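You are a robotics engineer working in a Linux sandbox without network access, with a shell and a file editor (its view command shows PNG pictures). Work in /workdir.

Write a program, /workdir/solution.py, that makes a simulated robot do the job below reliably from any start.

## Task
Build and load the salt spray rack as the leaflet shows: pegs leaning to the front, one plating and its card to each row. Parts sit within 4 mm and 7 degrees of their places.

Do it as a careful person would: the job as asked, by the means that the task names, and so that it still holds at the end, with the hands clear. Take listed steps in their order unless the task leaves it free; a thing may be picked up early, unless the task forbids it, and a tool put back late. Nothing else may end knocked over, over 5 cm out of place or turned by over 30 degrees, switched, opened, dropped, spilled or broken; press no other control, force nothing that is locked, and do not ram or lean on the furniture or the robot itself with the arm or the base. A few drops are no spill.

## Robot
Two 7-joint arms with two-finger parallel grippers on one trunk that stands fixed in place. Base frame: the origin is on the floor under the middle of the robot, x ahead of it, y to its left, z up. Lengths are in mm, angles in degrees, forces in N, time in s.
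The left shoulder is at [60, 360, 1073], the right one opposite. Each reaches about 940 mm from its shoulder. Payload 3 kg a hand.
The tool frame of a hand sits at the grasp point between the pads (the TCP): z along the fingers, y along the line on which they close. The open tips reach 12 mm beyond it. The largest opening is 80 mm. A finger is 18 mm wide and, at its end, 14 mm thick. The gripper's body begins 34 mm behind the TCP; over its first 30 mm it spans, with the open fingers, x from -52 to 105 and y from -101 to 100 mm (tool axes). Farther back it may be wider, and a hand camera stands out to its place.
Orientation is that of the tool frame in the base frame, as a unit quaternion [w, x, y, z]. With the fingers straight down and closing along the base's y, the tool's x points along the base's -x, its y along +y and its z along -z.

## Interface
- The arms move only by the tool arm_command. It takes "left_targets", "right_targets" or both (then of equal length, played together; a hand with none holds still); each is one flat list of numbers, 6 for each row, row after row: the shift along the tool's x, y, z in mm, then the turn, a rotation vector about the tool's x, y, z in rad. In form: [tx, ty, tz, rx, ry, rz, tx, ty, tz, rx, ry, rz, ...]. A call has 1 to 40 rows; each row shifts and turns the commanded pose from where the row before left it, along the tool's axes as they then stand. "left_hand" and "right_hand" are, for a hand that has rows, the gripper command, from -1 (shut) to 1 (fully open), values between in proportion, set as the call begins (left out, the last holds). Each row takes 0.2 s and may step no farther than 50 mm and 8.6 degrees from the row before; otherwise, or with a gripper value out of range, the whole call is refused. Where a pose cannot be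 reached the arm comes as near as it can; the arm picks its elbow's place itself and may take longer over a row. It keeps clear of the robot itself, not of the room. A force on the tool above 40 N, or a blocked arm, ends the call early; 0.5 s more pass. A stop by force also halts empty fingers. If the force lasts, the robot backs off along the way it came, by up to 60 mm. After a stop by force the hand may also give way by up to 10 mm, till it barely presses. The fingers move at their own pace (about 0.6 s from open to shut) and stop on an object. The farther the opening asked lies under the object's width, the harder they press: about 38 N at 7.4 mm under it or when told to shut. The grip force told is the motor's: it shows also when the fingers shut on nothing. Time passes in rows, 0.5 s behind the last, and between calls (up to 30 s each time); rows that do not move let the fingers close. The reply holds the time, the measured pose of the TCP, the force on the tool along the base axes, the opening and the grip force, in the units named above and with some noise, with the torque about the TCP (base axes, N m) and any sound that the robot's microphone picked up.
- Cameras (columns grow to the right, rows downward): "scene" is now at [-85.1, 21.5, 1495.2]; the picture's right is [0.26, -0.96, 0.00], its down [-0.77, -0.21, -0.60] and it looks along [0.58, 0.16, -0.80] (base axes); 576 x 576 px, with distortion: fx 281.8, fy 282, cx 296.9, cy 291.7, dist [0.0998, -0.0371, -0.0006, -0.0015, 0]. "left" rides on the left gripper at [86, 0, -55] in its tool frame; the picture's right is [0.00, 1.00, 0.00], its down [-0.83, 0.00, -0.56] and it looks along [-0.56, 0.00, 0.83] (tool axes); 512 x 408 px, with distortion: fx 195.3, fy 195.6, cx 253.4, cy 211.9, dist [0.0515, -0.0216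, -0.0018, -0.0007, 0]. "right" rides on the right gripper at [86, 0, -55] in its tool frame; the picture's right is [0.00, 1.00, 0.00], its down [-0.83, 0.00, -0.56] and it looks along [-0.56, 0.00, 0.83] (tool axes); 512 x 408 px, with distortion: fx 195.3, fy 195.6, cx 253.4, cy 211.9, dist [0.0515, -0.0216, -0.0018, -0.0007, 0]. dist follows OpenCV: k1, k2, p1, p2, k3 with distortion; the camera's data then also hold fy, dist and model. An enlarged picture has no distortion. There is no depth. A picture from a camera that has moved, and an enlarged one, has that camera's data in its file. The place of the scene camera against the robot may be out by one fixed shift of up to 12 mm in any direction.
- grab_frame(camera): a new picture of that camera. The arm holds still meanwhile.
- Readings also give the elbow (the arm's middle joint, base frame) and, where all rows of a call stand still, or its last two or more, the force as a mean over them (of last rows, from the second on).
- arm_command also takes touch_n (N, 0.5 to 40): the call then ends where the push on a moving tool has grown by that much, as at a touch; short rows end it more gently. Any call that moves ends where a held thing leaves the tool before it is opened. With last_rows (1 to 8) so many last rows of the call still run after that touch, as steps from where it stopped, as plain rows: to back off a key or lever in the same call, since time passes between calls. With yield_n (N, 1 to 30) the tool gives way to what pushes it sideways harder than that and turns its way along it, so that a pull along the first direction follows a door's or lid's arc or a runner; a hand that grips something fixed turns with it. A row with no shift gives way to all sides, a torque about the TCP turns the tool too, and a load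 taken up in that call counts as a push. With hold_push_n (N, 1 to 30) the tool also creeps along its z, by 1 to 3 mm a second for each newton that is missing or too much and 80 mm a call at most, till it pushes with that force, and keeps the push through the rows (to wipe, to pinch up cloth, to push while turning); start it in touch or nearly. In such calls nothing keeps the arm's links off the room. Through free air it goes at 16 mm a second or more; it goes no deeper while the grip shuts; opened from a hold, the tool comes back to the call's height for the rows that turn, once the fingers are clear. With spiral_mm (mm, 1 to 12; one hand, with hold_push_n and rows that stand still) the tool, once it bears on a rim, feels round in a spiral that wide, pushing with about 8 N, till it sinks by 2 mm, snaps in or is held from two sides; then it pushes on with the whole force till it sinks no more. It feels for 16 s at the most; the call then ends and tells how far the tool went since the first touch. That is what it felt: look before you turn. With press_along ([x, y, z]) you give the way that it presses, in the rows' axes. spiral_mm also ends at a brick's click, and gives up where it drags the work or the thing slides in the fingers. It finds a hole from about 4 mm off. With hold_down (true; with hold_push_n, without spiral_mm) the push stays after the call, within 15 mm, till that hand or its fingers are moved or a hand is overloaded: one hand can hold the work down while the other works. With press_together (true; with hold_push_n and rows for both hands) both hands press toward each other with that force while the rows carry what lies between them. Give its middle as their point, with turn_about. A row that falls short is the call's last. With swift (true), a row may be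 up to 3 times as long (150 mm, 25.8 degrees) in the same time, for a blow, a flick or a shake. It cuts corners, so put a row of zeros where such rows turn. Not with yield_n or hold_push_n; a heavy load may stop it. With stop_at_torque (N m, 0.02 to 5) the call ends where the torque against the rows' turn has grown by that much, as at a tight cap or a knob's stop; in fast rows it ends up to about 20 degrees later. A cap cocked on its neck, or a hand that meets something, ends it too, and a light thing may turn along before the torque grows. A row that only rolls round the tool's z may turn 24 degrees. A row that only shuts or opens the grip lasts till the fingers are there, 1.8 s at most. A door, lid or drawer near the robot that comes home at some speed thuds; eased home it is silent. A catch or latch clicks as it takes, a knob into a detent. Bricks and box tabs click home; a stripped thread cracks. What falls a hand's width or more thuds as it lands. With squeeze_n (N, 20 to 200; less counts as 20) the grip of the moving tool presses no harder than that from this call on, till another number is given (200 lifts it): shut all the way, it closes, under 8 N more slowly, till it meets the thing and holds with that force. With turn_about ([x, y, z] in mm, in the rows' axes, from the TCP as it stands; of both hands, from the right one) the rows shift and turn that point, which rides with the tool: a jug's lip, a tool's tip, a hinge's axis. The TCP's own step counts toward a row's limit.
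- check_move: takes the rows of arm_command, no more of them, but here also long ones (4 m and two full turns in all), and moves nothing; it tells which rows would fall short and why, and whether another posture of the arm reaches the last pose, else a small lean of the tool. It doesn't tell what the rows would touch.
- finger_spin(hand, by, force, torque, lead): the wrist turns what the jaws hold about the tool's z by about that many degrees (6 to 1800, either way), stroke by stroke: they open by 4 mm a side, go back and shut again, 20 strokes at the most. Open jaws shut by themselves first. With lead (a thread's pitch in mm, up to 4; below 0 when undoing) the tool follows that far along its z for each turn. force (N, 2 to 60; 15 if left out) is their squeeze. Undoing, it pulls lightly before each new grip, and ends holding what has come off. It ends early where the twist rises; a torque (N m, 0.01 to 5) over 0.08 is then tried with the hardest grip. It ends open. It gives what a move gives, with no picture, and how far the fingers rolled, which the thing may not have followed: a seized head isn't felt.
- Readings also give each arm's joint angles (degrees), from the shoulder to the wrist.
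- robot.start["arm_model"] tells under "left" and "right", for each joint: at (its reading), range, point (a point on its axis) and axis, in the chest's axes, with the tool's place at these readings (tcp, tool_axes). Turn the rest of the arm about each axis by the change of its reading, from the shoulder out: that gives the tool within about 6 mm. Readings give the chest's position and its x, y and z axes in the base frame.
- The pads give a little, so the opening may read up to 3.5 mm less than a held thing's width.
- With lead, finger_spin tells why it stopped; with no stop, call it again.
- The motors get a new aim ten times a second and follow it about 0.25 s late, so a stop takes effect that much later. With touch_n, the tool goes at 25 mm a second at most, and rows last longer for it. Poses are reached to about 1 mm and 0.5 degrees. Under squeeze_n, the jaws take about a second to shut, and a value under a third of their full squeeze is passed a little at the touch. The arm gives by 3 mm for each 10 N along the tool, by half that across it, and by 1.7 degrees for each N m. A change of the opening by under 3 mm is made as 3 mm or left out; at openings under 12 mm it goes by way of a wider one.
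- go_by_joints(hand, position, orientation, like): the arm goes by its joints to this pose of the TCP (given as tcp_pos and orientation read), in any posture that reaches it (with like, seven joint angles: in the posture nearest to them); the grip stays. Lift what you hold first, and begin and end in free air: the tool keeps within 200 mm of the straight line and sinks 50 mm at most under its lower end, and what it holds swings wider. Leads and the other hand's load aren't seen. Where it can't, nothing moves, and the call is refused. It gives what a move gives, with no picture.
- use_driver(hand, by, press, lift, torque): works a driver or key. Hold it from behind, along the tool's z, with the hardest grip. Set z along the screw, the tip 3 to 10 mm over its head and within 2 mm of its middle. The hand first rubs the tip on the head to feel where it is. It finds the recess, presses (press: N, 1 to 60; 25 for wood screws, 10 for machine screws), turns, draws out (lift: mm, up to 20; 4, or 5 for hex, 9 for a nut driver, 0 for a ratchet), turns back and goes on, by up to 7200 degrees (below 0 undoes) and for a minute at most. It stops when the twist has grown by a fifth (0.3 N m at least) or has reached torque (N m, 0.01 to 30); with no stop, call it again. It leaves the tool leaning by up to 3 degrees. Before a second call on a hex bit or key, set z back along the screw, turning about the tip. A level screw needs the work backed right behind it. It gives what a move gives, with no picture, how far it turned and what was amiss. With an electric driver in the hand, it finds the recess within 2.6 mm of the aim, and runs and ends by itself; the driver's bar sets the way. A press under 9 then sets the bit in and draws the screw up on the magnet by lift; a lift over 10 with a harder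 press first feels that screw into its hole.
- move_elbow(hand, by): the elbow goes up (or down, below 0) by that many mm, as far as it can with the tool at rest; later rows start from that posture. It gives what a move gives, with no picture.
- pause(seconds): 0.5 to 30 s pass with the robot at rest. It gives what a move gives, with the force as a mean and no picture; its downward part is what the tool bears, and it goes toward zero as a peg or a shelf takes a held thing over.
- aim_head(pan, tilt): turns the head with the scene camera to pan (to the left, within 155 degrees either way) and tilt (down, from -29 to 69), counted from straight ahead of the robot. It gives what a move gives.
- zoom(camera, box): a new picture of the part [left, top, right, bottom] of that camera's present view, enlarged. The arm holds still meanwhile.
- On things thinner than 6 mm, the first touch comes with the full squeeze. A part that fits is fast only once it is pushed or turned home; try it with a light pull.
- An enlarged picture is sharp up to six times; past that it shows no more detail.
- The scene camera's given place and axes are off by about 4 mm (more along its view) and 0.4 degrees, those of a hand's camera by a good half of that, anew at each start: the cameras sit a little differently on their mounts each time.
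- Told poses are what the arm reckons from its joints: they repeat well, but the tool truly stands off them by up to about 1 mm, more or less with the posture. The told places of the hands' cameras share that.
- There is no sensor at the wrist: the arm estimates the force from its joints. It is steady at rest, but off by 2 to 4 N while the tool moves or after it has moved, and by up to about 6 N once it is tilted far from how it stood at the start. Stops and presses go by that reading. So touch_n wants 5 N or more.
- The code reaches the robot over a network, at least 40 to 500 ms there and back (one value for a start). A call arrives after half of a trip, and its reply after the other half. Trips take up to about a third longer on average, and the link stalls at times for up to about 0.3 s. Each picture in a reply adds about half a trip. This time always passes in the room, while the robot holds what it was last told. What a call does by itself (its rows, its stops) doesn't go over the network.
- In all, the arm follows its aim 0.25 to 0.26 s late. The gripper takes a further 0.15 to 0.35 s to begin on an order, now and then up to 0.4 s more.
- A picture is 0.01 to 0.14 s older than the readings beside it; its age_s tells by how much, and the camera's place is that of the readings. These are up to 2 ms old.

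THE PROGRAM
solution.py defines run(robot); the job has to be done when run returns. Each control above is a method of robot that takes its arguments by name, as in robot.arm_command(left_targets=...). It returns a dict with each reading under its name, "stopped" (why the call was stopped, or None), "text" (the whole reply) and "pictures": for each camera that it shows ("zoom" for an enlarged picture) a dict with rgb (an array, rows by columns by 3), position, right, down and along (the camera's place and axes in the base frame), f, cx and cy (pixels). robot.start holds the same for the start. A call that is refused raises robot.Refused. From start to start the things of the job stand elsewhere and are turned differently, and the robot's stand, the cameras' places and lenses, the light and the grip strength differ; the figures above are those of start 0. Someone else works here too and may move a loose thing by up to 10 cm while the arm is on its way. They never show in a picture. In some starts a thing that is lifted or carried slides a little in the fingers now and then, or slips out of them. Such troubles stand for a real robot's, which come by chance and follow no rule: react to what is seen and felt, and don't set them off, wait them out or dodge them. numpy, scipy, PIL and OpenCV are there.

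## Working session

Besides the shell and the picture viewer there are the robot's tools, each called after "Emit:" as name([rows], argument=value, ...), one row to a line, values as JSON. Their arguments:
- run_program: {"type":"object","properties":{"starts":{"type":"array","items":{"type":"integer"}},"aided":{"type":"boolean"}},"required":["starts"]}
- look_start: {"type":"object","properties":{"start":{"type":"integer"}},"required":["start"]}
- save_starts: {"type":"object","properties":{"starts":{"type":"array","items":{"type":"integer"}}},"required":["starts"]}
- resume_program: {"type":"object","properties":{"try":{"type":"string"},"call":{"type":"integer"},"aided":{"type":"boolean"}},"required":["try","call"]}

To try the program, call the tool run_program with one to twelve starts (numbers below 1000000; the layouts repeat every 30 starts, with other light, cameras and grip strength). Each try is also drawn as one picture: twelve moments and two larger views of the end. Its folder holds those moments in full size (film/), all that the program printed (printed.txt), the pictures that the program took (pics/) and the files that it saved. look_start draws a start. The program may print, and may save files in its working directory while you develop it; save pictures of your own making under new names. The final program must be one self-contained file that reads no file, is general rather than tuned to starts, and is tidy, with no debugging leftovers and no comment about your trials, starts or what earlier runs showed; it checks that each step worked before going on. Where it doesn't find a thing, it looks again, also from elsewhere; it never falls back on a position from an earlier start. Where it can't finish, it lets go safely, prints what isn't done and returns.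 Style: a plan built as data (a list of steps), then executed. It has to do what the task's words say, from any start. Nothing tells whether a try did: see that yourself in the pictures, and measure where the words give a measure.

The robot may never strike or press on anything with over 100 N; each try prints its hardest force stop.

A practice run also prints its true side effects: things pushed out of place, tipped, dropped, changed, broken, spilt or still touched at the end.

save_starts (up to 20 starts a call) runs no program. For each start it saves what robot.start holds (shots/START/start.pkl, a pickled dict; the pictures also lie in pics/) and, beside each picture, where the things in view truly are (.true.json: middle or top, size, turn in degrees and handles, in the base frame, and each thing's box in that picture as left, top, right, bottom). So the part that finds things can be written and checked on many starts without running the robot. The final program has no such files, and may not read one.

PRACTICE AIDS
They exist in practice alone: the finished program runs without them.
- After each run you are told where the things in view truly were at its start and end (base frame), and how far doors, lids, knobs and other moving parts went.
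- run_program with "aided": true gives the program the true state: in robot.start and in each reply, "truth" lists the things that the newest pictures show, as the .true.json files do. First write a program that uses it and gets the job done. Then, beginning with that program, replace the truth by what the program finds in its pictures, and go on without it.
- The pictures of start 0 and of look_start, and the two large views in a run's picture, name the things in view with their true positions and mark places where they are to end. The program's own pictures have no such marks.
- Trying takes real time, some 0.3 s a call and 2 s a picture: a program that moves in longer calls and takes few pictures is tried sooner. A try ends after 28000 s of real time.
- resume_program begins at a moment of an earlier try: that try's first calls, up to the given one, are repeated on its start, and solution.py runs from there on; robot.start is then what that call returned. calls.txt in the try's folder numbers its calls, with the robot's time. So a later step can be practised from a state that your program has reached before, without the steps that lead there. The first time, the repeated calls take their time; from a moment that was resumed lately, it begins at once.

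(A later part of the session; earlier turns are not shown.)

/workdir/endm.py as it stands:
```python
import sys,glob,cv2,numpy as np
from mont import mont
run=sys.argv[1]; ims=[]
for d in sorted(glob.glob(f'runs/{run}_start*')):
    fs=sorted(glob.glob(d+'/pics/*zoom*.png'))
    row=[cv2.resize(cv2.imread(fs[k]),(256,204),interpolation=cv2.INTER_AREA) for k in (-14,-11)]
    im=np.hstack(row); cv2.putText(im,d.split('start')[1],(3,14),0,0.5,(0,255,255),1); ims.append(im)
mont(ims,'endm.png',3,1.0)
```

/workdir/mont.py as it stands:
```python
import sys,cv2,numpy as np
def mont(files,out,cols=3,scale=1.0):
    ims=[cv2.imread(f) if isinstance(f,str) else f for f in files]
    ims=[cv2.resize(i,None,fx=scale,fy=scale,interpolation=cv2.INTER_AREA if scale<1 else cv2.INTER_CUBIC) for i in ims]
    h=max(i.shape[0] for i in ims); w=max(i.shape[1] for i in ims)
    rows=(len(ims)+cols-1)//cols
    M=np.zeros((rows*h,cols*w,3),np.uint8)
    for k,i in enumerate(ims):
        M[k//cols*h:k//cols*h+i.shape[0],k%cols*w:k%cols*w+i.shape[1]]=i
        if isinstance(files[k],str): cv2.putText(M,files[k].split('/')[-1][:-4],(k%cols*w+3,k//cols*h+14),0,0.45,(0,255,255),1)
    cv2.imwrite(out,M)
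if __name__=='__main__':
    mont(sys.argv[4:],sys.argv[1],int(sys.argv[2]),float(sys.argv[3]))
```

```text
silver nut 2: 0.3 mm and 0.4 degrees from its place
silver nut 3: 0.7 mm and 0.5 degrees from its place
silver nut 4: 0.5 mm and 0.6 degrees from its place
blue card: 2.1 mm and 1.2 degrees from its place
gold nut 1: 0.4 mm and 0.4 degrees from its place
gold nut 2: 0.4 mm and 0.5 degrees from its place
gold nut 3: 0.3 mm and 0.3 degrees from its place
gold nut 4: 0.6 mm and 0.4 degrees from its place
red card: 0.6 mm and 0.5 degrees from its place
The rack is built and loaded.

start 131: the program ran to its end; ended at 602 s after 500 calls; force stops 0; side effects: none; picture: runs/040_start131/film.png
truly, at the start (base frame, mm): grey rack base middle [600.0, 169.0, 761.0], turned -86.0 degrees; stepped rack end middle [446.0, 294.0, 790.0], turned 8.0 degrees; stepped rack end middle [447.0, 96.0, 790.0], turned 7.0 degrees; peg bar middle [549.0, 416.0, 768.0], turned -1.0 degrees; silver test nut middle [532.0, -52.0, 768.0], turned -89.0 degrees; silver test nut middle [482.0, -54.0, 768.0], turned -89.0 degrees; silver test nut middle [484.0, -150.0, 768.0], turned -89.0 degrees; silver test nut middle [582.0, -51.0, 768.0], turned -89.0 degrees; blue lot card middle [794.0, -178.0, 775.0], turned -59.0 degrees; peg bar middle [557.0, 483.0, 768.0], turned 2.0 degrees; gold test nut middle [584.0, -147.0, 768.0], turned -89.0 degrees; gold test nut middle [534.0, -148.0, 768.0], turned -89.0 degrees; gold test nut middle [633.0, -98.0, 768.0], turned -89.0 degrees; gold test nut middle [583.0, -99.0, 768.0], turned -89.0 degrees; red lot card middle [744.0, -92.0, 775.0], turned -59.0 degrees; peg bar middle [529.0, 560.0, 768.0], turned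 -175.0 degrees
truly, at the end (base frame, mm): grey rack base middle [600.0, 169.0, 761.0], turned -86.0 degrees; stepped rack end middle [607.0, 64.0, 800.0], turned -86.0 degrees; stepped rack end middle [594.0, 274.0, 800.0], turned -86.0 degrees; peg bar middle [600.0, 170.0, 826.0], turned -87.0 degrees; silver test nut middle [541.0, 242.0, 818.0], turned -86.0 degrees; silver test nut middle [544.0, 204.0, 818.0], turned -87.0 degrees; silver test nut middle [549.0, 128.0, 819.0], turned -86.0 degrees; silver test nut middle [547.0, 166.0, 819.0], turned -86.0 degrees; blue lot card middle [556.0, 89.0, 829.0], turned -86.0 degrees; peg bar middle [551.0, 166.0, 806.0], turned -86.0 degrees; gold test nut middle [598.0, 133.0, 839.0], turned -87.0 degrees; gold test nut middle [593.0, 208.0, 838.0], turned -87.0 degrees; gold test nut middle [596.0, 171.0, 839.0], turned -87.0 degrees; gold test nut middle [591.0, 246.0, 838.0], turned -87.0 degrees; red lot card middle [605.0, 93.0, 849.0], turned -87.0 degrees; peg bar middle [650.0, 174.0, 846.0], turned -86.0 degrees
right end: 0.6 mm and 0.2 degrees from its place
left end: the part slipped out of the fingers
left end: 0.7 mm and 0.2 degrees from its place
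front bar: the part does not show where it was seen
front bar: 1.0 mm and 0.1 degrees from its place
middle bar: 0.8 mm and 0.3 degrees from its place
back bar: 0.3 mm and 0.2 degrees from its place
black nut 1: 0.9 mm and 0.2 degrees from its place
black nut 2: 1.2 mm and 0.6 degrees from its place
black nut 3: 0.8 mm and 0.6 degrees from its place
black nut 4: 0.8 mm and 0.4 degrees from its place
gold nut 1: 1.2 mm and 0.6 degrees from its place
gold nut 2: 0.6 mm and 0.5 degrees from its place
gold nut 3: 0.7 mm and 0.4 degrees from its place
gold nut 4: 0.8 mm and 0.4 degrees from its place
silver nut 1: 0.5 mm and 0.4 degrees from its place
silver nut 2: 0.9 mm and 0.5 degrees from its place
silver nut 3: 0.5 mm and 0.6 degrees from its place
silver nut 4: 0.3 mm and 0.5 degrees from its place
green card: 2.3 mm and 1.0 degrees from its place
red card: 1.0 mm and 0.4 degrees from its place
blue card: 1.2 mm and 0.3 degrees from its place
black nut 1: 0.3 mm and 0.6 degrees from its place
black nut 2: 0.4 mm and 0.7 degrees from its place
black nut 3: 0.7 mm and 0.5 degrees from its place
black nut 4: 0.3 mm and 0.4 degrees from its place
green card: 0.8 mm and 0.6 degrees from its place
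silver nut 1: 0.6 mm and 0.3 degrees from its place
silver nut 2: 0.6 mm and 0.3 degrees from its place
silver nut 3: 0.5 mm and 0.4 degrees from its place
silver nut 4: 0.3 mm and 0.2 degrees from its place
blue card: 0.4 mm and 0.5 degrees from its place
gold nut 1: 0.2 mm and 0.5 degrees from its place
gold nut 2: 0.2 mm and 0.3 degrees from its place
gold nut 3: 0.2 mm and 0.5 degrees from its place
gold nut 4: 0.7 mm and 0.2 degrees from its place
red card: 0.5 mm and 1.0 degrees from its place
The rack is built and loaded.

start 132: the program ran to its end; ended at 815 s after 520 calls; force stops 1, the hardest at 40 N; side effects: none; picture: runs/040_start132/film.png
truly, at the start (base frame, mm): grey rack base middle [497.0, 272.0, 761.0], turned -95.0 degrees; stepped rack end middle [350.0, 391.0, 790.0], turned -3.0 degrees; stepped rack end middle [347.0, 210.0, 790.0], turned 2.0 degrees; peg bar middle [483.0, 515.0, 768.0], turned 0.0 degrees; silver test nut middle [423.0, 54.0, 768.0], turned -95.0 degrees; silver test nut middle [373.0, 59.0, 768.0], turned -95.0 degrees; silver test nut middle [365.0, -37.0, 768.0], turned -95.0 degrees; silver test nut middle [473.0, 50.0, 768.0], turned -95.0 degrees; blue lot card middle [633.0, -94.0, 775.0], turned -91.0 degrees; peg bar middle [438.0, 576.0, 768.0], turned -2.0 degrees; gold test nut middle [464.0, -46.0, 768.0], turned -95.0 degrees; gold test nut middle [414.0, -41.0, 768.0], turned -95.0 degrees; gold test nut middle [518.0, -2.0, 768.0], turned -95.0 degrees; gold test nut middle [468.0, 2.0, 768.0], turned -95.0 degrees; red lot card middle [634.0, 6.0, 775.0], turned -91.0 degrees; peg bar middle [472.0, 649.0, 768.0], turned -13.0 degrees
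truly, at the end (base frame, mm): grey rack base middle [497.0, 272.0, 761.0], turned -95.0 degrees; stepped rack end middle [507.0, 377.0, 800.0], turned -95.0 degrees; stepped rack end middle [487.0, 168.0, 800.0], turned -95.0 degrees; peg bar middle [447.0, 277.0, 806.0], turned -96.0 degrees; silver test nut middle [450.0, 354.0, 818.0], turned -96.0 degrees; silver test nut middle [447.0, 316.0, 818.0], turned -95.0 degrees; silver test nut middle [439.0, 239.0, 819.0], turned -96.0 degrees; silver test nut middle [443.0, 278.0, 818.0], turned -96.0 degrees; blue lot card middle [440.0, 200.0, 829.0], turned -95.0 degrees; peg bar middle [547.0, 268.0, 846.0], turned -96.0 degrees; gold test nut middle [490.0, 236.0, 839.0], turned -95.0 degrees; gold test nut middle [493.0, 274.0, 839.0], turned -96.0 degrees; gold test nut middle [500.0, 350.0, 838.0], turned -96.0 degrees; gold test nut middle [497.0, 312.0, 839.0], turned -95.0 degrees; red lot card middle [490.0, 196.0, 849.0], turned -95.0 degrees; peg bar middle [497.0, 273.0, 826.0], turned -95.0 degrees
right end: the part slipped out of the fingers
right end: 0.3 mm and 0.1 degrees from its place
left end: 0.5 mm and 0.1 degrees from its place
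front bar: 0.9 mm and 0.3 degrees from its place
middle bar: 1.3 mm and 0.2 degrees from its place
back bar: 1.0 mm and 0.1 degrees from its place
black nut 1: 1.2 mm and 0.3 degrees from its place
black nut 2: 1.0 mm and 0.5 degrees from its place
black nut 3: the part slipped out of the fingers
black nut 3: 1.3 mm and 0.6 degrees from its place
black nut 4: 1.2 mm and 0.6 degrees from its place
gold nut 1: 0.9 mm and 0.6 degrees from its place
gold nut 2: 0.8 mm and 0.6 degrees from its place
gold nut 3: 0.8 mm and 0.6 degrees from its place
gold nut 4: 0.7 mm and 0.5 degrees from its place
silver nut 1: 0.4 mm and 0.7 degrees from its place
silver nut 2: 0.5 mm and 0.5 degrees from its place
silver nut 3: 0.9 mm and 0.5 degrees from its place
silver nut 4: 0.6 mm and 0.8 degrees from its place
green card: 1.2 mm and 0.3 degrees from its place
red card: 1.6 mm and 0.5 degrees from its place
blue card: 0.2 mm and 0.3 degrees from its place
black nut 1: 0.6 mm and 0.1 degrees from its place
black nut 2: 0.4 mm and 0.6 degrees from its place
black nut 3: 0.5 mm and 0.5 degrees from its place
black nut 4: 1.0 mm and 3.4 degrees from its place
green card: 0.7 mm and 0.6 degrees from its place
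silver nut 1: 0.7 mm and 1.0 degrees from its place
silver nut 2: 0.6 mm and 0.7 degrees from its place
silver nut 3: 0.5 mm and 0.1 degrees from its place
silver nut 4: 0.5 mm and 0.4 degrees from its place
blue card: 0.2 mm and 0.2 degrees from its place
gold nut 1: 0.2 mm and 0.4 degrees from its place
gold nut 2: 0.4 mm and 0.3 degrees from its place
gold nut 3: 0.9 mm and 0.7 degrees from its place
gold nut 4: 0.7 mm and 0.5 degrees from its place
red card: 0.7 mm and 0.5 degrees from its place
The rack is built and loaded.

start 133: the program ran to its end; ended at 607 s after 465 calls; force stops 0; side effects: none; picture: runs/040_start133/film.png
truly, at the start (base frame, mm): grey rack base middle [539.0, 263.0, 761.0], turned -96.0 degrees; stepped rack end middle [404.0, 339.0, 790.0], turned 0.0 degrees; stepped rack end middle [382.0, 151.0, 790.0], turned 3.0 degrees; peg bar middle [507.0, 455.0, 768.0], turned -2.0 degrees; silver test nut middle [490.0, 2.0, 768.0], turned -94.0 degrees; silver test nut middle [440.0, 5.0, 768.0], turned -94.0 degrees; silver test nut middle [434.0, -91.0, 768.0], turned -94.0 degrees; silver test nut middle [540.0, -2.0, 768.0], turned -94.0 degrees; blue lot card middle [674.0, -125.0, 775.0], turned -91.0 degrees; peg bar middle [512.0, 520.0, 768.0], turned 2.0 degrees; gold test nut middle [533.0, -98.0, 768.0], turned -94.0 degrees; gold test nut middle [484.0, -94.0, 768.0], turned -94.0 degrees; gold test nut middle [587.0, -53.0, 768.0], turned -94.0 degrees; gold test nut middle [537.0, -50.0, 768.0], turned -94.0 degrees; red lot card middle [676.0, -25.0, 775.0], turned -91.0 degrees; peg bar middle [565.0, 592.0, 768.0], turned -9.0 degrees
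truly, at the end (base frame, mm): grey rack base middle [539.0, 263.0, 761.0], turned -96.0 degrees; stepped rack end middle [550.0, 367.0, 800.0], turned -96.0 degrees; stepped rack end middle [528.0, 158.0, 800.0], turned -96.0 degrees; peg bar middle [589.0, 258.0, 846.0], turned -96.0 degrees; silver test nut middle [494.0, 346.0, 819.0], turned -96.0 degrees; silver test nut middle [489.0, 308.0, 819.0], turned -96.0 degrees; silver test nut middle [482.0, 232.0, 819.0], turned -96.0 degrees; silver test nut middle [486.0, 270.0, 819.0], turned -96.0 degrees; blue lot card middle [481.0, 192.0, 829.0], turned -96.0 degrees; peg bar middle [490.0, 269.0, 806.0], turned -96.0 degrees; gold test nut middle [531.0, 227.0, 839.0], turned -96.0 degrees; gold test nut middle [535.0, 265.0, 838.0], turned -96.0 degrees; gold test nut middle [539.0, 303.0, 839.0], turned -96.0 degrees; gold test nut middle [543.0, 340.0, 839.0], turned -96.0 degrees; red lot card middle [531.0, 187.0, 849.0], turned -97.0 degrees; peg bar middle [539.0, 264.0, 826.0], turned -96.0 degrees
right end: 0.5 mm and 0.2 degrees from its place
left end: 0.4 mm and 0.1 degrees from its place
front bar: 0.7 mm and 0.3 degrees from its place
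middle bar: 0.8 mm and 0.2 degrees from its place
back bar: 0.6 mm and 0.2 degrees from its place
black nut 1: 1.6 mm and 0.1 degrees from its place
black nut 2: 1.7 mm and 0.5 degrees from its place
black nut 3: 1.2 mm and 0.3 degrees from its place
black nut 4: 0.9 mm and 0.5 degrees from its place
gold nut 1: 1.3 mm and 0.4 degrees from its place
gold nut 2: 1.3 mm and 0.1 degrees from its place
gold nut 3: 1.3 mm and 0.2 degrees from its place
gold nut 4: 1.0 mm and 0.3 degrees from its place
silver nut 1: 0.8 mm and 0.7 degrees from its place
silver nut 2: 1.1 mm and 0.5 degrees from its place
silver nut 3: 0.7 mm and 0.7 degrees from its place
silver nut 4: the part does not show where it was seen
silver nut 4: 0.2 mm and 0.5 degrees from its place
green card: 0.4 mm and 0.8 degrees from its place
red card: 0.8 mm and 0.5 degrees from its place
blue card: 1.3 mm and 0.3 degrees from its place
black nut 1: 0.6 mm and 0.3 degrees from its place
black nut 2: 0.6 mm and 0.9 degrees from its place
black nut 3: 0.5 mm and 0.4 degrees from its place
black nut 4: 0.6 mm and 0.6 degrees from its place
green card: 0.3 mm and 0.5 degrees from its place
silver nut 1: 0.4 mm and 0.4 degrees from its place
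silver nut 2: 0.7 mm and 0.4 degrees from its place
silver nut 3: 0.5 mm and 0.5 degrees from its place
silver nut 4: 1.0 mm and 0.7 degrees from its place
blue card: 0.9 mm and 0.7 degrees from its place
gold nut 1: 0.5 mm and 0.4 degrees from its place
gold nut 2: 0.8 mm and 0.4 degrees from its place
gold nut 3: 1.2 mm and 0.3 degrees from its place
gold nut 4: 1.2 mm and 0.7 degrees from its place
red card: 0.2 mm and 0.9 degrees from its place
The rack is built and loaded.

start 134: the program ran to its end; ended at 618 s after 467 calls; force stops 0; side effects: none; picture: runs/040_start134/film.png
truly, at the start (base frame, mm): grey rack base middle [603.0, 212.0, 761.0], turned -94.0 degrees; stepped rack end middle [471.0, 291.0, 790.0], turned 3.0 degrees; stepped rack end middle [465.0, 83.0, 790.0], turned -7.0 degrees; peg bar middle [556.0, 401.0, 768.0], turned 3.0 degrees; silver test nut middle [520.0, -72.0, 768.0], turned -86.0 degrees; silver test nut middle [470.0, -75.0, 768.0], turned -86.0 degrees; silver test nut middle [477.0, -171.0, 768.0], turned -86.0 degrees; silver test nut middle [570.0, -68.0, 768.0], turned -86.0 degrees; blue lot card middle [757.0, -168.0, 775.0], turned -66.0 degrees; peg bar middle [600.0, 467.0, 768.0], turned -7.0 degrees; gold test nut middle [577.0, -164.0, 768.0], turned -86.0 degrees; gold test nut middle [527.0, -168.0, 768.0], turned -86.0 degrees; gold test nut middle [623.0, -113.0, 768.0], turned -86.0 degrees; gold test nut middle [574.0, -116.0, 768.0], turned -86.0 degrees; red lot card middle [717.0, -76.0, 775.0], turned -66.0 degrees; peg bar middle [552.0, 564.0, 768.0], turned -1.0 degrees
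truly, at the end (base frame, mm): grey rack base middle [603.0, 212.0, 761.0], turned -94.0 degrees; stepped rack end middle [611.0, 317.0, 800.0], turned -94.0 degrees; stepped rack end middle [595.0, 107.0, 800.0], turned -94.0 degrees; peg bar middle [653.0, 209.0, 846.0], turned -94.0 degrees; silver test nut middle [552.0, 256.0, 819.0], turned -95.0 degrees; silver test nut middle [549.0, 218.0, 819.0], turned -94.0 degrees; silver test nut middle [546.0, 180.0, 819.0], turned -94.0 degrees; silver test nut middle [554.0, 293.0, 818.0], turned -95.0 degrees; blue lot card middle [547.0, 140.0, 829.0], turned -94.0 degrees; peg bar middle [553.0, 217.0, 806.0], turned -94.0 degrees; gold test nut middle [596.0, 176.0, 838.0], turned -94.0 degrees; gold test nut middle [599.0, 214.0, 839.0], turned -94.0 degrees; gold test nut middle [602.0, 252.0, 839.0], turned -94.0 degrees; gold test nut middle [605.0, 289.0, 838.0], turned -95.0 degrees; red lot card middle [597.0, 136.0, 849.0], turned -95.0 degrees; peg bar middle [603.0, 213.0, 826.0], turned -95.0 degrees
right end: 0.5 mm and 0.1 degrees from its place
left end: 0.2 mm and 0.1 degrees from its place
front bar: 1.3 mm and 0.3 degrees from its place
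middle bar: 1.0 mm and 0.2 degrees from its place
back bar: 0.2 mm and 0.2 degrees from its place
black nut 1: 1.9 mm and 0.2 degrees from its place
black nut 2: 1.1 mm and 0.4 degrees from its place
black nut 3: 1.3 mm and 0.2 degrees from its place
black nut 4: 1.5 mm and 0.1 degrees from its place
gold nut 1: 1.2 mm and 0.7 degrees from its place
gold nut 2: 1.2 mm and 0.3 degrees from its place
gold nut 3: 1.3 mm and 0.4 degrees from its place
gold nut 4: 1.3 mm and 0.5 degrees from its place
silver nut 1: 0.9 mm and 0.6 degrees from its place
silver nut 2: 0.8 mm and 0.8 degrees from its place
silver nut 3: 0.6 mm and 0.4 degrees from its place
silver nut 4: 0.2 mm and 0.4 degrees from its place
green card: 1.6 mm and 0.1 degrees from its place
red card: 1.8 mm and 1.4 degrees from its place
blue card: 1.0 mm and 0.4 degrees from its place
black nut 1: 0.7 mm and 0.7 degrees from its place
black nut 2: 0.7 mm and 0.4 degrees from its place
black nut 3: 0.9 mm and 0.1 degrees from its place
black nut 4: 1.5 mm and 3.5 degrees from its place
green card: 1.2 mm and 0.8 degrees from its place
silver nut 1: 0.4 mm and 0.6 degrees from its place
silver nut 2: 0.3 mm and 0.8 degrees from its place
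silver nut 3: 0.2 mm and 0.5 degrees from its place
silver nut 4: 0.6 mm and 0.6 degrees from its place
blue card: 0.7 mm and 0.6 degrees from its place
gold nut 1: 0.4 mm and 0.6 degrees from its place
gold nut 2: 0.5 mm and 0.4 degrees from its place
gold nut 3: 0.7 mm and 0.3 degrees from its place
gold nut 4: 1.0 mm and 0.4 degrees from its place
red card: 0.0 mm and 0.4 degrees from its place
The rack is built and loaded.

start 135: the program ran to its end; ended at 770 s after 483 calls; force stops 0; side effects: none; picture: runs/040_start135/film.png
truly, at the start (base frame, mm): grey rack base middle [490.0, 280.0, 761.0], turned -92.0 degrees; stepped rack end middle [330.0, 402.0, 790.0], turned -2.0 degrees; stepped rack end middle [352.0, 195.0, 790.0], turned 9.0 degrees; peg bar middle [478.0, 466.0, 768.0], turned -12.0 degrees; silver test nut middle [434.0, 36.0, 768.0], turned -90.0 degrees; silver test nut middle [384.0, 36.0, 768.0], turned -90.0 degrees; silver test nut middle [385.0, -60.0, 768.0], turned -90.0 degrees; silver test nut middle [484.0, 37.0, 768.0], turned -90.0 degrees; blue lot card middle [638.0, -84.0, 775.0], turned -78.0 degrees; peg bar middle [453.0, 569.0, 768.0], turned 4.0 degrees; gold test nut middle [485.0, -59.0, 768.0], turned -90.0 degrees; gold test nut middle [435.0, -60.0, 768.0], turned -90.0 degrees; gold test nut middle [534.0, -11.0, 768.0], turned -90.0 degrees; gold test nut middle [484.0, -11.0, 768.0], turned -90.0 degrees; red lot card middle [617.0, 13.0, 775.0], turned -78.0 degrees; peg bar middle [476.0, 647.0, 768.0], turned 0.0 degrees
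truly, at the end (base frame, mm): grey rack base middle [490.0, 280.0, 761.0], turned -92.0 degrees; stepped rack end middle [494.0, 385.0, 800.0], turned -92.0 degrees; stepped rack end middle [487.0, 175.0, 800.0], turned -92.0 degrees; peg bar middle [541.0, 279.0, 846.0], turned -92.0 degrees; silver test nut middle [437.0, 321.0, 818.0], turned -92.0 degrees; silver test nut middle [436.0, 283.0, 818.0], turned -91.0 degrees; silver test nut middle [435.0, 245.0, 818.0], turned -92.0 degrees; silver test nut middle [439.0, 359.0, 818.0], turned -92.0 degrees; blue lot card middle [438.0, 205.0, 829.0], turned -92.0 degrees; peg bar middle [440.0, 283.0, 806.0], turned -92.0 degrees; gold test nut middle [485.0, 244.0, 839.0], turned -92.0 degrees; gold test nut middle [486.0, 282.0, 839.0], turned -93.0 degrees; gold test nut middle [488.0, 320.0, 839.0], turned -92.0 degrees; gold test nut middle [489.0, 357.0, 838.0], turned -92.0 degrees; red lot card middle [487.0, 204.0, 849.0], turned -92.0 degrees; peg bar middle [491.0, 281.0, 826.0], turned -92.0 degrees
right end: 0.3 mm and 0.2 degrees from its place
left end: 0.5 mm and 0.2 degrees from its place
front bar: 1.2 mm and 0.1 degrees from its place
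middle bar: 1.2 mm and 0.2 degrees from its place
back bar: 1.2 mm and 0.2 degrees from its place
black nut 1: 2.2 mm and 0.4 degrees from its place
black nut 2: 1.8 mm and 0.6 degrees from its place
black nut 3: 1.4 mm and 0.1 degrees from its place
black nut 4: 1.4 mm and 0.2 degrees from its place
gold nut 1: 2.0 mm and 0.3 degrees from its place
gold nut 2: 1.5 mm and 0.4 degrees from its place
gold nut 3: 1.6 mm and 0.6 degrees from its place
gold nut 4: 1.3 mm and 0.8 degrees from its place
silver nut 1: 0.9 mm and 0.9 degrees from its place
silver nut 2: 1.2 mm and 0.7 degrees from its place
silver nut 3: 1.3 mm and 0.6 degrees from its place
silver nut 4: the part does not show where it was seen
silver nut 4: 1.4 mm and 1.0 degrees from its place
green card: 1.3 mm and 0.4 degrees from its place
red card: 1.1 mm and 0.3 degrees from its place
blue card: 0.5 mm and 0.3 degrees from its place
black nut 1: 0.8 mm and 0.3 degrees from its place
black nut 2: 0.6 mm and 0.6 degrees from its place
black nut 3: 0.9 mm and 0.9 degrees from its place
black nut 4: 1.0 mm and 1.6 degrees from its place
green card: 0.9 mm and 0.6 degrees from its place
silver nut 1: 0.5 mm and 1.0 degrees from its place
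silver nut 2: 0.7 mm and 0.6 degrees from its place
silver nut 3: 0.5 mm and 0.3 degrees from its place
silver nut 4: 0.3 mm and 0.6 degrees from its place
blue card: 0.4 mm and 0.2 degrees from its place
gold nut 1: 0.6 mm and 0.6 degrees from its place
gold nut 2: 0.6 mm and 0.3 degrees from its place
gold nut 3: 0.9 mm and 0.6 degrees from its place
gold nut 4: 0.9 mm and 0.2 degrees from its place
red card: 0.6 mm and 0.5 degrees from its place
The rack is built and loaded.

start 136: the program ran to its end; ended at 635 s after 501 calls; force stops 0; side effects: none; picture: runs/040_start136/film.png
truly, at the start (base frame, mm): grey rack base middle [587.0, 191.0, 761.0], turned -86.0 degrees; stepped rack end middle [448.0, 283.0, 790.0], turned -6.0 degrees; stepped rack end middle [433.0, 104.0, 790.0], turned -5.0 degrees; peg bar middle [568.0, 420.0, 768.0], turned -1.0 degrees; silver test nut middle [529.0, -41.0, 768.0], turned -93.0 degrees; silver test nut middle [479.0, -39.0, 768.0], turned -93.0 degrees; silver test nut middle [475.0, -135.0, 768.0], turned -93.0 degrees; silver test nut middle [579.0, -44.0, 768.0], turned -93.0 degrees; blue lot card middle [750.0, -166.0, 775.0], turned -93.0 degrees; peg bar middle [591.0, 474.0, 768.0], turned -4.0 degrees; gold test nut middle [574.0, -140.0, 768.0], turned -93.0 degrees; gold test nut middle [524.0, -137.0, 768.0], turned -93.0 degrees; gold test nut middle [627.0, -94.0, 768.0], turned -93.0 degrees; gold test nut middle [577.0, -92.0, 768.0], turned -93.0 degrees; red lot card middle [755.0, -67.0, 775.0], turned -93.0 degrees; peg bar middle [636.0, 557.0, 768.0], turned -5.0 degrees
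truly, at the end (base frame, mm): grey rack base middle [587.0, 191.0, 761.0], turned -86.0 degrees; stepped rack end middle [595.0, 86.0, 800.0], turned -86.0 degrees; stepped rack end middle [579.0, 296.0, 800.0], turned -86.0 degrees; peg bar middle [637.0, 194.0, 846.0], turned -86.0 degrees; silver test nut middle [527.0, 262.0, 818.0], turned -86.0 degrees; silver test nut middle [530.0, 224.0, 818.0], turned -86.0 degrees; silver test nut middle [536.0, 148.0, 819.0], turned -85.0 degrees; silver test nut middle [533.0, 185.0, 819.0], turned -85.0 degrees; blue lot card middle [543.0, 109.0, 829.0], turned -86.0 degrees; peg bar middle [587.0, 190.0, 826.0], turned -86.0 degrees; gold test nut middle [586.0, 151.0, 839.0], turned -86.0 degrees; gold test nut middle [583.0, 190.0, 839.0], turned -85.0 degrees; gold test nut middle [577.0, 265.0, 838.0], turned -86.0 degrees; gold test nut middle [580.0, 228.0, 839.0], turned -86.0 degrees; red lot card middle [593.0, 113.0, 849.0], turned -87.0 degrees; peg bar middle [537.0, 186.0, 806.0], turned -86.0 degrees
right end: 1.1 mm and 0.1 degrees from its place
left end: the part does not go home
left end: 0.6 mm and 0.1 degrees from its place
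front bar: 1.0 mm and 0.4 degrees from its place
middle bar: 1.0 mm and 0.3 degrees from its place
back bar: 1.2 mm and 0.3 degrees from its place
black nut 1: the part does not show where it was seen
black nut 1: 1.8 mm and 0.7 degrees from its place
black nut 2: 1.4 mm and 0.9 degrees from its place
black nut 3: 1.4 mm and 0.8 degrees from its place
black nut 4: 1.8 mm and 0.6 degrees from its place
gold nut 1: 1.5 mm and 1.1 degrees from its place
gold nut 2: 1.4 mm and 1.2 degrees from its place
gold nut 3: 1.6 mm and 0.7 degrees from its place
gold nut 4: 1.5 mm and 0.5 degrees from its place
silver nut 1: 0.4 mm and 0.4 degrees from its place
silver nut 2: 0.5 mm and 0.4 degrees from its place
silver nut 3: 0.7 mm and 0.5 degrees from its place
silver nut 4: 0.9 mm and 0.8 degrees from its place
green card: 1.1 mm and 0.2 degrees from its place
red card: 1.4 mm and 0.7 degrees from its place
blue card: 0.3 mm and 0.3 degrees from its place
black nut 1: 1.3 mm and 0.5 degrees from its place
black nut 2: 0.9 mm and 0.9 degrees from its place
black nut 3: 1.1 mm and 1.4 degrees from its place
black nut 4: 1.0 mm and 2.1 degrees from its place
green card: 0.6 mm and 0.7 degrees from its place
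silver nut 1: 0.6 mm and 0.5 degrees from its place
silver nut 2: 0.7 mm and 0.6 degrees from its place
silver nut 3: 0.4 mm and 0.4 degrees from its place
silver nut 4: 0.6 mm and 0.2 degrees from its place
blue card: 0.2 mm and 0.3 degrees from its place
gold nut 1: 0.7 mm and 0.4 degrees from its place
gold nut 2: 0.8 mm and 0.4 degrees from its place
gold nut 3: 1.0 mm and 0.2 degrees from its place
gold nut 4: 0.9 mm and 0.6 degrees from its place
red card: 0.8 mm and 1.0 degrees from its place
The rack is built and loaded.

start 137: the program ran to its end; ended at 542 s after 462 calls; force stops 0; side effects: none; picture: runs/040_start137/film.png
truly, at the start (base frame, mm): grey rack base middle [447.0, 68.0, 761.0], turned -91.0 degrees; stepped rack end middle [304.0, 187.0, 790.0], turned 3.0 degrees; stepped rack end middle [309.0, 5.0, 790.0], turned 12.0 degrees; peg bar middle [386.0, 306.0, 768.0], turned -4.0 degrees; silver test nut middle [370.0, -140.0, 768.0], turned -86.0 degrees; silver test nut middle [320.0, -144.0, 768.0], turned -86.0 degrees; silver test nut middle [328.0, -239.0, 768.0], turned -86.0 degrees; silver test nut middle [420.0, -136.0, 768.0], turned -86.0 degrees; blue lot card middle [580.0, -290.0, 775.0], turned -80.0 degrees; peg bar middle [454.0, 382.0, 768.0], turned -2.0 degrees; gold test nut middle [428.0, -232.0, 768.0], turned -86.0 degrees; gold test nut middle [378.0, -236.0, 768.0], turned -86.0 degrees; gold test nut middle [474.0, -180.0, 768.0], turned -86.0 degrees; gold test nut middle [424.0, -184.0, 768.0], turned -86.0 degrees; red lot card middle [564.0, -192.0, 775.0], turned -80.0 degrees; peg bar middle [436.0, 462.0, 768.0], turned -2.0 degrees
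truly, at the end (base frame, mm): grey rack base middle [447.0, 68.0, 761.0], turned -91.0 degrees; stepped rack end middle [449.0, 174.0, 800.0], turned -91.0 degrees; stepped rack end middle [445.0, -37.0, 800.0], turned -91.0 degrees; peg bar middle [397.0, 70.0, 806.0], turned -91.0 degrees; silver test nut middle [394.0, 146.0, 819.0], turned -91.0 degrees; silver test nut middle [393.0, 108.0, 818.0], turned -91.0 degrees; silver test nut middle [392.0, 32.0, 818.0], turned -91.0 degrees; silver test nut middle [393.0, 69.0, 819.0], turned -91.0 degrees; blue lot card middle [395.0, -7.0, 829.0], turned -91.0 degrees; peg bar middle [497.0, 69.0, 846.0], turned -91.0 degrees; gold test nut middle [443.0, 70.0, 839.0], turned -92.0 degrees; gold test nut middle [442.0, 32.0, 839.0], turned -91.0 degrees; gold test nut middle [443.0, 108.0, 839.0], turned -91.0 degrees; gold test nut middle [444.0, 146.0, 838.0], turned -91.0 degrees; red lot card middle [445.0, -8.0, 849.0], turned -91.0 degrees; peg bar middle [447.0, 69.0, 826.0], turned -91.0 degrees
right end: 0.6 mm and 0.1 degrees from its place
left end: 1.7 mm and 0.1 degrees from its place
front bar: 1.2 mm and 0.1 degrees from its place
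middle bar: the part does not show where it was seen
middle bar: 0.8 mm and 0.3 degrees from its place
back bar: 0.6 mm and 0.1 degrees from its place
black nut 1: 1.2 mm and 0.4 degrees from its place
black nut 2: 0.8 mm and 0.6 degrees from its place
black nut 3: 1.0 mm and 0.6 degrees from its place
black nut 4: 1.2 mm and 0.2 degrees from its place
gold nut 1: 1.1 mm and 0.5 degrees from its place
gold nut 2: 0.5 mm and 0.4 degrees from its place
gold nut 3: 0.5 mm and 0.6 degrees from its place
gold nut 4: 0.9 mm and 0.3 degrees from its place
silver nut 1: 0.4 mm and 0.4 degrees from its place
silver nut 2: 0.8 mm and 0.3 degrees from its place
silver nut 3: 1.2 mm and 0.4 degrees from its place
silver nut 4: 0.7 mm and 0.3 degrees from its place
green card: 3.1 mm and 1.8 degrees from its place
red card: 0.6 mm and 0.6 degrees from its place
blue card: 0.4 mm and 0.3 degrees from its place
black nut 1: 0.2 mm and 0.5 degrees from its place
black nut 2: 0.5 mm and 0.3 degrees from its place
black nut 3: 0.5 mm and 0.8 degrees from its place
black nut 4: 0.8 mm and 0.4 degrees from its place
green card: 1.2 mm and 0.2 degrees from its place
silver nut 1: 1.5 mm and 0.7 degrees from its place
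silver nut 2: 1.2 mm and 0.8 degrees from its place
silver nut 3: 1.2 mm and 0.7 degrees from its place
silver nut 4: 1.6 mm and 0.9 degrees from its place
blue card: 0.6 mm and 0.5 degrees from its place
gold nut 1: 0.8 mm and 0.9 degrees from its place
gold nut 2: 0.6 mm and 0.7 degrees from its place
gold nut 3: 0.4 mm and 0.7 degrees from its place
gold nut 4: 1.3 mm and 0.4 degrees from its place
red card: 0.7 mm and 0.7 degrees from its place
The rack is built and loaded.

start 138: the program ran to its end; ended at 783 s after 491 calls; force stops 0; side effects: none; picture: runs/040_start138/film.png
truly, at the start (base frame, mm): grey rack base middle [551.0, 182.0, 761.0], turned -85.0 degrees; stepped rack end middle [400.0, 236.0, 790.0], turned 4.0 degrees; stepped rack end middle [401.0, 65.0, 790.0], turned -10.0 degrees; peg bar middle [532.0, 370.0, 768.0], turned 1.0 degrees; silver test nut middle [484.0, -82.0, 768.0], turned -90.0 degrees; silver test nut middle [434.0, -82.0, 768.0], turned -90.0 degrees; silver test nut middle [434.0, -178.0, 768.0], turned -90.0 degrees; silver test nut middle [534.0, -82.0, 768.0], turned -90.0 degrees; blue lot card middle [668.0, -216.0, 775.0], turned -88.0 degrees; peg bar middle [513.0, 424.0, 768.0], turned -3.0 degrees; gold test nut middle [534.0, -178.0, 768.0], turned -90.0 degrees; gold test nut middle [484.0, -178.0, 768.0], turned -90.0 degrees; gold test nut middle [584.0, -130.0, 768.0], turned -90.0 degrees; gold test nut middle [534.0, -130.0, 768.0], turned -90.0 degrees; red lot card middle [664.0, -116.0, 775.0], turned -88.0 degrees; peg bar middle [501.0, 521.0, 768.0], turned 2.0 degrees
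truly, at the end (base frame, mm): grey rack base middle [551.0, 182.0, 761.0], turned -85.0 degrees; stepped rack end middle [542.0, 287.0, 800.0], turned -85.0 degrees; stepped rack end middle [560.0, 77.0, 800.0], turned -85.0 degrees; peg bar middle [601.0, 187.0, 846.0], turned -85.0 degrees; silver test nut middle [493.0, 217.0, 819.0], turned -85.0 degrees; silver test nut middle [496.0, 179.0, 818.0], turned -85.0 degrees; silver test nut middle [500.0, 141.0, 819.0], turned -86.0 degrees; silver test nut middle [490.0, 255.0, 818.0], turned -85.0 degrees; blue lot card middle [507.0, 102.0, 829.0], turned -85.0 degrees; peg bar middle [551.0, 183.0, 826.0], turned -85.0 degrees; gold test nut middle [550.0, 145.0, 839.0], turned -86.0 degrees; gold test nut middle [547.0, 183.0, 839.0], turned -86.0 degrees; gold test nut middle [543.0, 221.0, 838.0], turned -85.0 degrees; gold test nut middle [540.0, 258.0, 838.0], turned -86.0 degrees; red lot card middle [557.0, 106.0, 849.0], turned -85.0 degrees; peg bar middle [501.0, 179.0, 806.0], turned -85.0 degrees
right end: 0.4 mm and 0.1 degrees from its place
left end: 0.9 mm and 0.2 degrees from its place
front bar: 1.0 mm and 0.2 degrees from its place
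middle bar: the part does not show where it was seen
middle bar: 0.9 mm and 0.2 degrees from its place
back bar: 1.0 mm and 0.2 degrees from its place
black nut 1: 1.8 mm and 0.2 degrees from its place
black nut 2: 1.4 mm and 0.5 degrees from its place
black nut 3: 1.2 mm and 0.5 degrees from its place
black nut 4: 0.7 mm and 0.3 degrees from its place
gold nut 1: 1.6 mm and 0.5 degrees from its place
gold nut 2: 1.2 mm and 0.3 degrees from its place
gold nut 3: 1.1 mm and 0.5 degrees from its place
gold nut 4: 0.6 mm and 0.3 degrees from its place
silver nut 1: 1.0 mm and 0.2 degrees from its place
silver nut 2: 1.3 mm and 0.4 degrees from its place
silver nut 3: 1.1 mm and 0.3 degrees from its place
silver nut 4: 0.6 mm and 0.8 degrees from its place
green card: 1.3 mm and 0.3 degrees from its place
red card: the part does not show where it was seen
red card: 2.2 mm and 1.5 degrees from its place
blue card: 1.8 mm and 1.5 degrees from its place
black nut 1: 0.5 mm and 0.4 degrees from its place
black nut 2: 0.5 mm and 0.2 degrees from its place
black nut 3: 0.8 mm and 0.7 degrees from its place
black nut 4: 0.9 mm and 0.5 degrees from its place
green card: 1.4 mm and 2.9 degrees from its place
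silver nut 1: 0.7 mm and 0.2 degrees from its place
silver nut 2: 0.3 mm and 0.5 degrees from its place
silver nut 3: 0.4 mm and 0.3 degrees from its place
silver nut 4: 0.8 mm and 0.4 degrees from its place
blue card: 0.6 mm and 0.4 degrees from its place
gold nut 1: 0.9 mm and 0.6 degrees from its place
gold nut 2: 0.7 mm and 0.3 degrees from its place
gold nut 3: 0.5 mm and 0.9 degrees from its place
gold nut 4: 0.6 mm and 0.8 degrees from its place
red card: 0.6 mm and 0.8 degrees from its place
The rack is built and loaded.

start 139: the program ran to its end; ended at 675 s after 464 calls; force stops 0; side effects: none; picture: runs/040_start139/film.png
truly, at the start (base frame, mm): grey rack base middle [559.0, 198.0, 761.0], turned -90.0 degrees; stepped rack end middle [428.0, 282.0, 790.0], turned -8.0 degrees; stepped rack end middle [402.0, 89.0, 790.0], turned 16.0 degrees; peg bar middle [520.0, 447.0, 768.0], turned 13.0 degrees; silver test nut middle [475.0, -60.0, 768.0], turned -88.0 degrees; silver test nut middle [425.0, -62.0, 768.0], turned -88.0 degrees; silver test nut middle [429.0, -157.0, 768.0], turned -88.0 degrees; silver test nut middle [525.0, -58.0, 768.0], turned -88.0 degrees; blue lot card middle [678.0, -142.0, 775.0], turned -80.0 degrees; peg bar middle [368.0, 328.0, 768.0], turned -91.0 degrees; gold test nut middle [529.0, -154.0, 768.0], turned -88.0 degrees; gold test nut middle [479.0, -156.0, 768.0], turned -88.0 degrees; gold test nut middle [577.0, -104.0, 768.0], turned -88.0 degrees; gold test nut middle [527.0, -106.0, 768.0], turned -88.0 degrees; red lot card middle [661.0, -44.0, 775.0], turned -80.0 degrees; peg bar middle [604.0, 534.0, 768.0], turned 178.0 degrees
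truly, at the end (base frame, mm): grey rack base middle [559.0, 198.0, 761.0], turned -90.0 degrees; stepped rack end middle [560.0, 304.0, 800.0], turned -91.0 degrees; stepped rack end middle [558.0, 93.0, 800.0], turned -90.0 degrees; peg bar middle [509.0, 200.0, 806.0], turned -91.0 degrees; silver test nut middle [506.0, 239.0, 819.0], turned -91.0 degrees; silver test nut middle [505.0, 201.0, 819.0], turned -91.0 degrees; silver test nut middle [505.0, 163.0, 819.0], turned -91.0 degrees; silver test nut middle [506.0, 277.0, 819.0], turned -91.0 degrees; blue lot card middle [509.0, 123.0, 829.0], turned -91.0 degrees; peg bar middle [559.0, 199.0, 826.0], turned -91.0 degrees; gold test nut middle [555.0, 200.0, 839.0], turned -90.0 degrees; gold test nut middle [555.0, 162.0, 839.0], turned -91.0 degrees; gold test nut middle [555.0, 275.0, 838.0], turned -91.0 degrees; gold test nut middle [555.0, 238.0, 838.0], turned -91.0 degrees; red lot card middle [559.0, 122.0, 849.0], turned -91.0 degrees; peg bar middle [609.0, 199.0, 846.0], turned -91.0 degrees
right end: 0.4 mm and 0.1 degrees from its place
left end: 0.2 mm and 0.2 degrees from its place
front bar: 1.1 mm and 0.3 degrees from its place
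middle bar: 0.9 mm and 0.3 degrees from its place
back bar: 0.6 mm and 0.2 degrees from its place
black nut 1: 1.3 mm and 0.2 degrees from its place
black nut 2: 1.1 mm and 0.8 degrees from its place
black nut 3: 1.1 mm and 0.3 degrees from its place
black nut 4: 1.2 mm and 0.2 degrees from its place
gold nut 1: 1.4 mm and 0.3 degrees from its place
gold nut 2: 0.8 mm and 0.5 degrees from its place
gold nut 3: 1.0 mm and 0.7 degrees from its place
gold nut 4: 1.1 mm and 0.4 degrees from its place
silver nut 1: 0.6 mm and 0.4 degrees from its place
silver nut 2: 0.7 mm and 0.5 degrees from its place
silver nut 3: 0.7 mm and 0.3 degrees from its place
silver nut 4: 0.3 mm and 0.5 degrees from its place
green card: 1.0 mm and 0.6 degrees from its place
red card: 1.1 mm and 0.4 degrees from its place
blue card: 1.1 mm and 0.7 degrees from its place
black nut 1: 0.9 mm and 0.1 degrees from its place
black nut 2: 0.4 mm and 0.4 degrees from its place
black nut 3: 0.7 mm and 0.5 degrees from its place
black nut 4: 0.8 mm and 0.3 degrees from its place
green card: 0.7 mm and 0.8 degrees from its place
silver nut 1: 0.5 mm and 0.1 degrees from its place
silver nut 2: 0.4 mm and 1.2 degrees from its place
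silver nut 3: 0.3 mm and 0.3 degrees from its place
silver nut 4: 0.5 mm and 0.5 degrees from its place
blue card: 0.5 mm and 0.4 degrees from its place
gold nut 1: 0.5 mm and 1.6 degrees from its place
gold nut 2: 0.8 mm and 0.7 degrees from its place
gold nut 3: 0.5 mm and 0.5 degrees from its place
gold nut 4: 0.8 mm and 1.0 degrees from its place
red card: 0.8 mm and 0.5 degrees from its place
The rack is built and loaded.
```

```bash
cd /workdir && cp solution.py solution_040.py && rm -rf src_v8 && cp -r src src_v8 && python3 endm.py 040 && ls runs/040_start132 && grep -n -i "stop\|force" runs/040_start132/calls.txt | head
```

```text
calls.txt
film
film.png
pics
printed.txt
solution.py
```

View /workdir/endm.png

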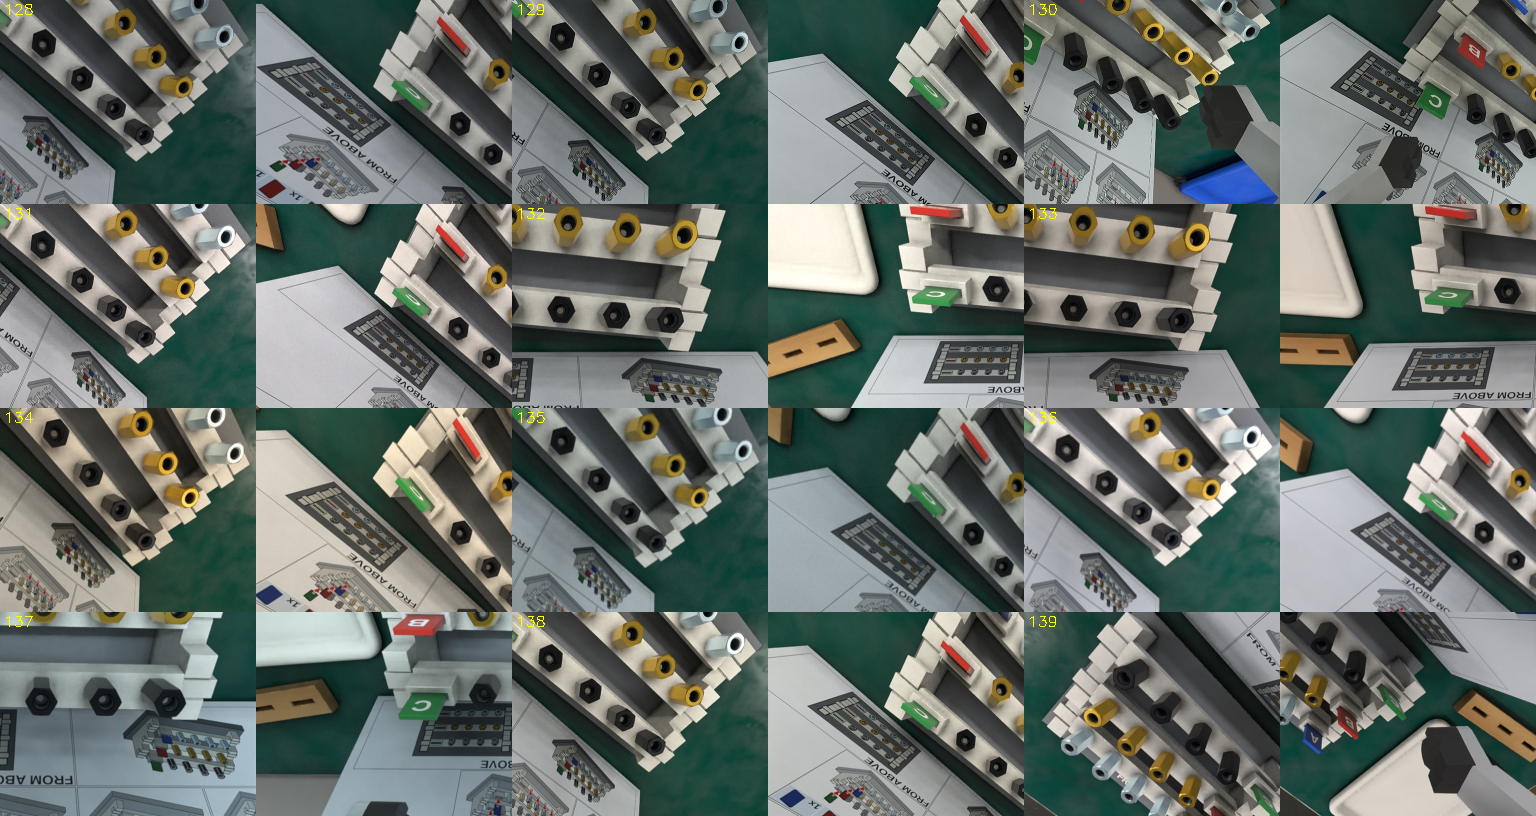

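```bash
cd /workdir && sed -n 1,110p runs/040_start132/calls.txt | cut -c1-220
```

```text
1 4.1 s arm_command
2 9.2 s arm_command
3 9.7 s zoom
4 11.0 s zoom
5 13.9 s arm_command
6 14.4 s zoom
7 15.1 s check_move
8 16.4 s move_elbow
9 17.0 s check_move
10 22.9 s arm_command
11 24.1 s arm_command
12 25.6 s arm_command
13 26.1 s zoom
14 28.0 s arm_command
15 28.4 s zoom
16 29.0 s check_move
17 35.0 s arm_command
18 35.4 s check_move
19 35.9 s check_move
20 39.4 s arm_command
21 41.1 s arm_command
22 41.5 s zoom
23 43.1 s check_move
24 46.8 s arm_command
25 47.2 s zoom
26 48.0 s zoom
27 48.5 s zoom
28 49.2 s zoom
29 56.0 s zoom
30 56.6 s check_move
31 57.0 s check_move
32 59.5 s arm_command
33 60.0 s zoom
34 61.6 s check_move
35 62.1 s check_move
36 65.8 s arm_command
37 66.2 s zoom
38 74.5 s check_move
39 75.0 s check_move
40 78.7 s arm_command
41 80.4 s arm_command
42 80.8 s zoom
43 84.7 s arm_command
44 85.1 s zoom
45 86.8 s arm_command
46 89.1 s arm_command
47 89.6 s check_move
48 90.0 s check_move
49 93.8 s arm_command
50 95.8 s arm_command
51 96.2 s zoom
52 96.8 s check_move
53 97.2 s check_move
54 103.3 s arm_command
55 103.6 s zoom
56 113.1 s check_move
57 114.6 s move_elbow
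58 115.1 s check_move
59 117.6 s arm_command
60 118.0 s zoom
61 118.7 s check_move
62 119.1 s check_move
63 121.6 s arm_command
64 121.9 s zoom
65 134.4 s check_move
66 134.8 s check_move
67 138.6 s arm_command
68 140.3 s arm_command
69 140.7 s zoom
70 144.3 s arm_command
71 144.8 s zoom
72 146.4 s arm_command
73 148.1 s arm_command
74 148.6 s check_move
75 153.0 s arm_command
76 153.5 s zoom
77 154.2 s zoom
78 156.5 s arm_command
79 157.0 s zoom
80 157.8 s zoom
81 160.5 s arm_command
82 162.1 s arm_command
83 162.4 s zoom
84 163.2 s zoom
85 166.1 s arm_command
86 167.9 s arm_command
87 169.6 s arm_command
88 169.9 s zoom
89 170.8 s check_move
90 171.2 s check_move
91 179.9 s arm_command
92 180.3 s zoom
93 184.2 s arm_command
94 184.7 s zoom
95 186.3 s arm_command
96 188.0 s arm_command
97 188.4 s check_move
98 192.3 s arm_command
99 192.7 s zoom
100 193.5 s zoom
101 195.8 s arm_command
102 196.2 s zoom
103 196.9 s zoom
104 199.9 s arm_command
105 201.8 s arm_command
106 203.2 s arm_command
107 203.8 s zoom
108 204.8 s check_move
109 205.2 s check_move
110 207.7 s arm_command
```

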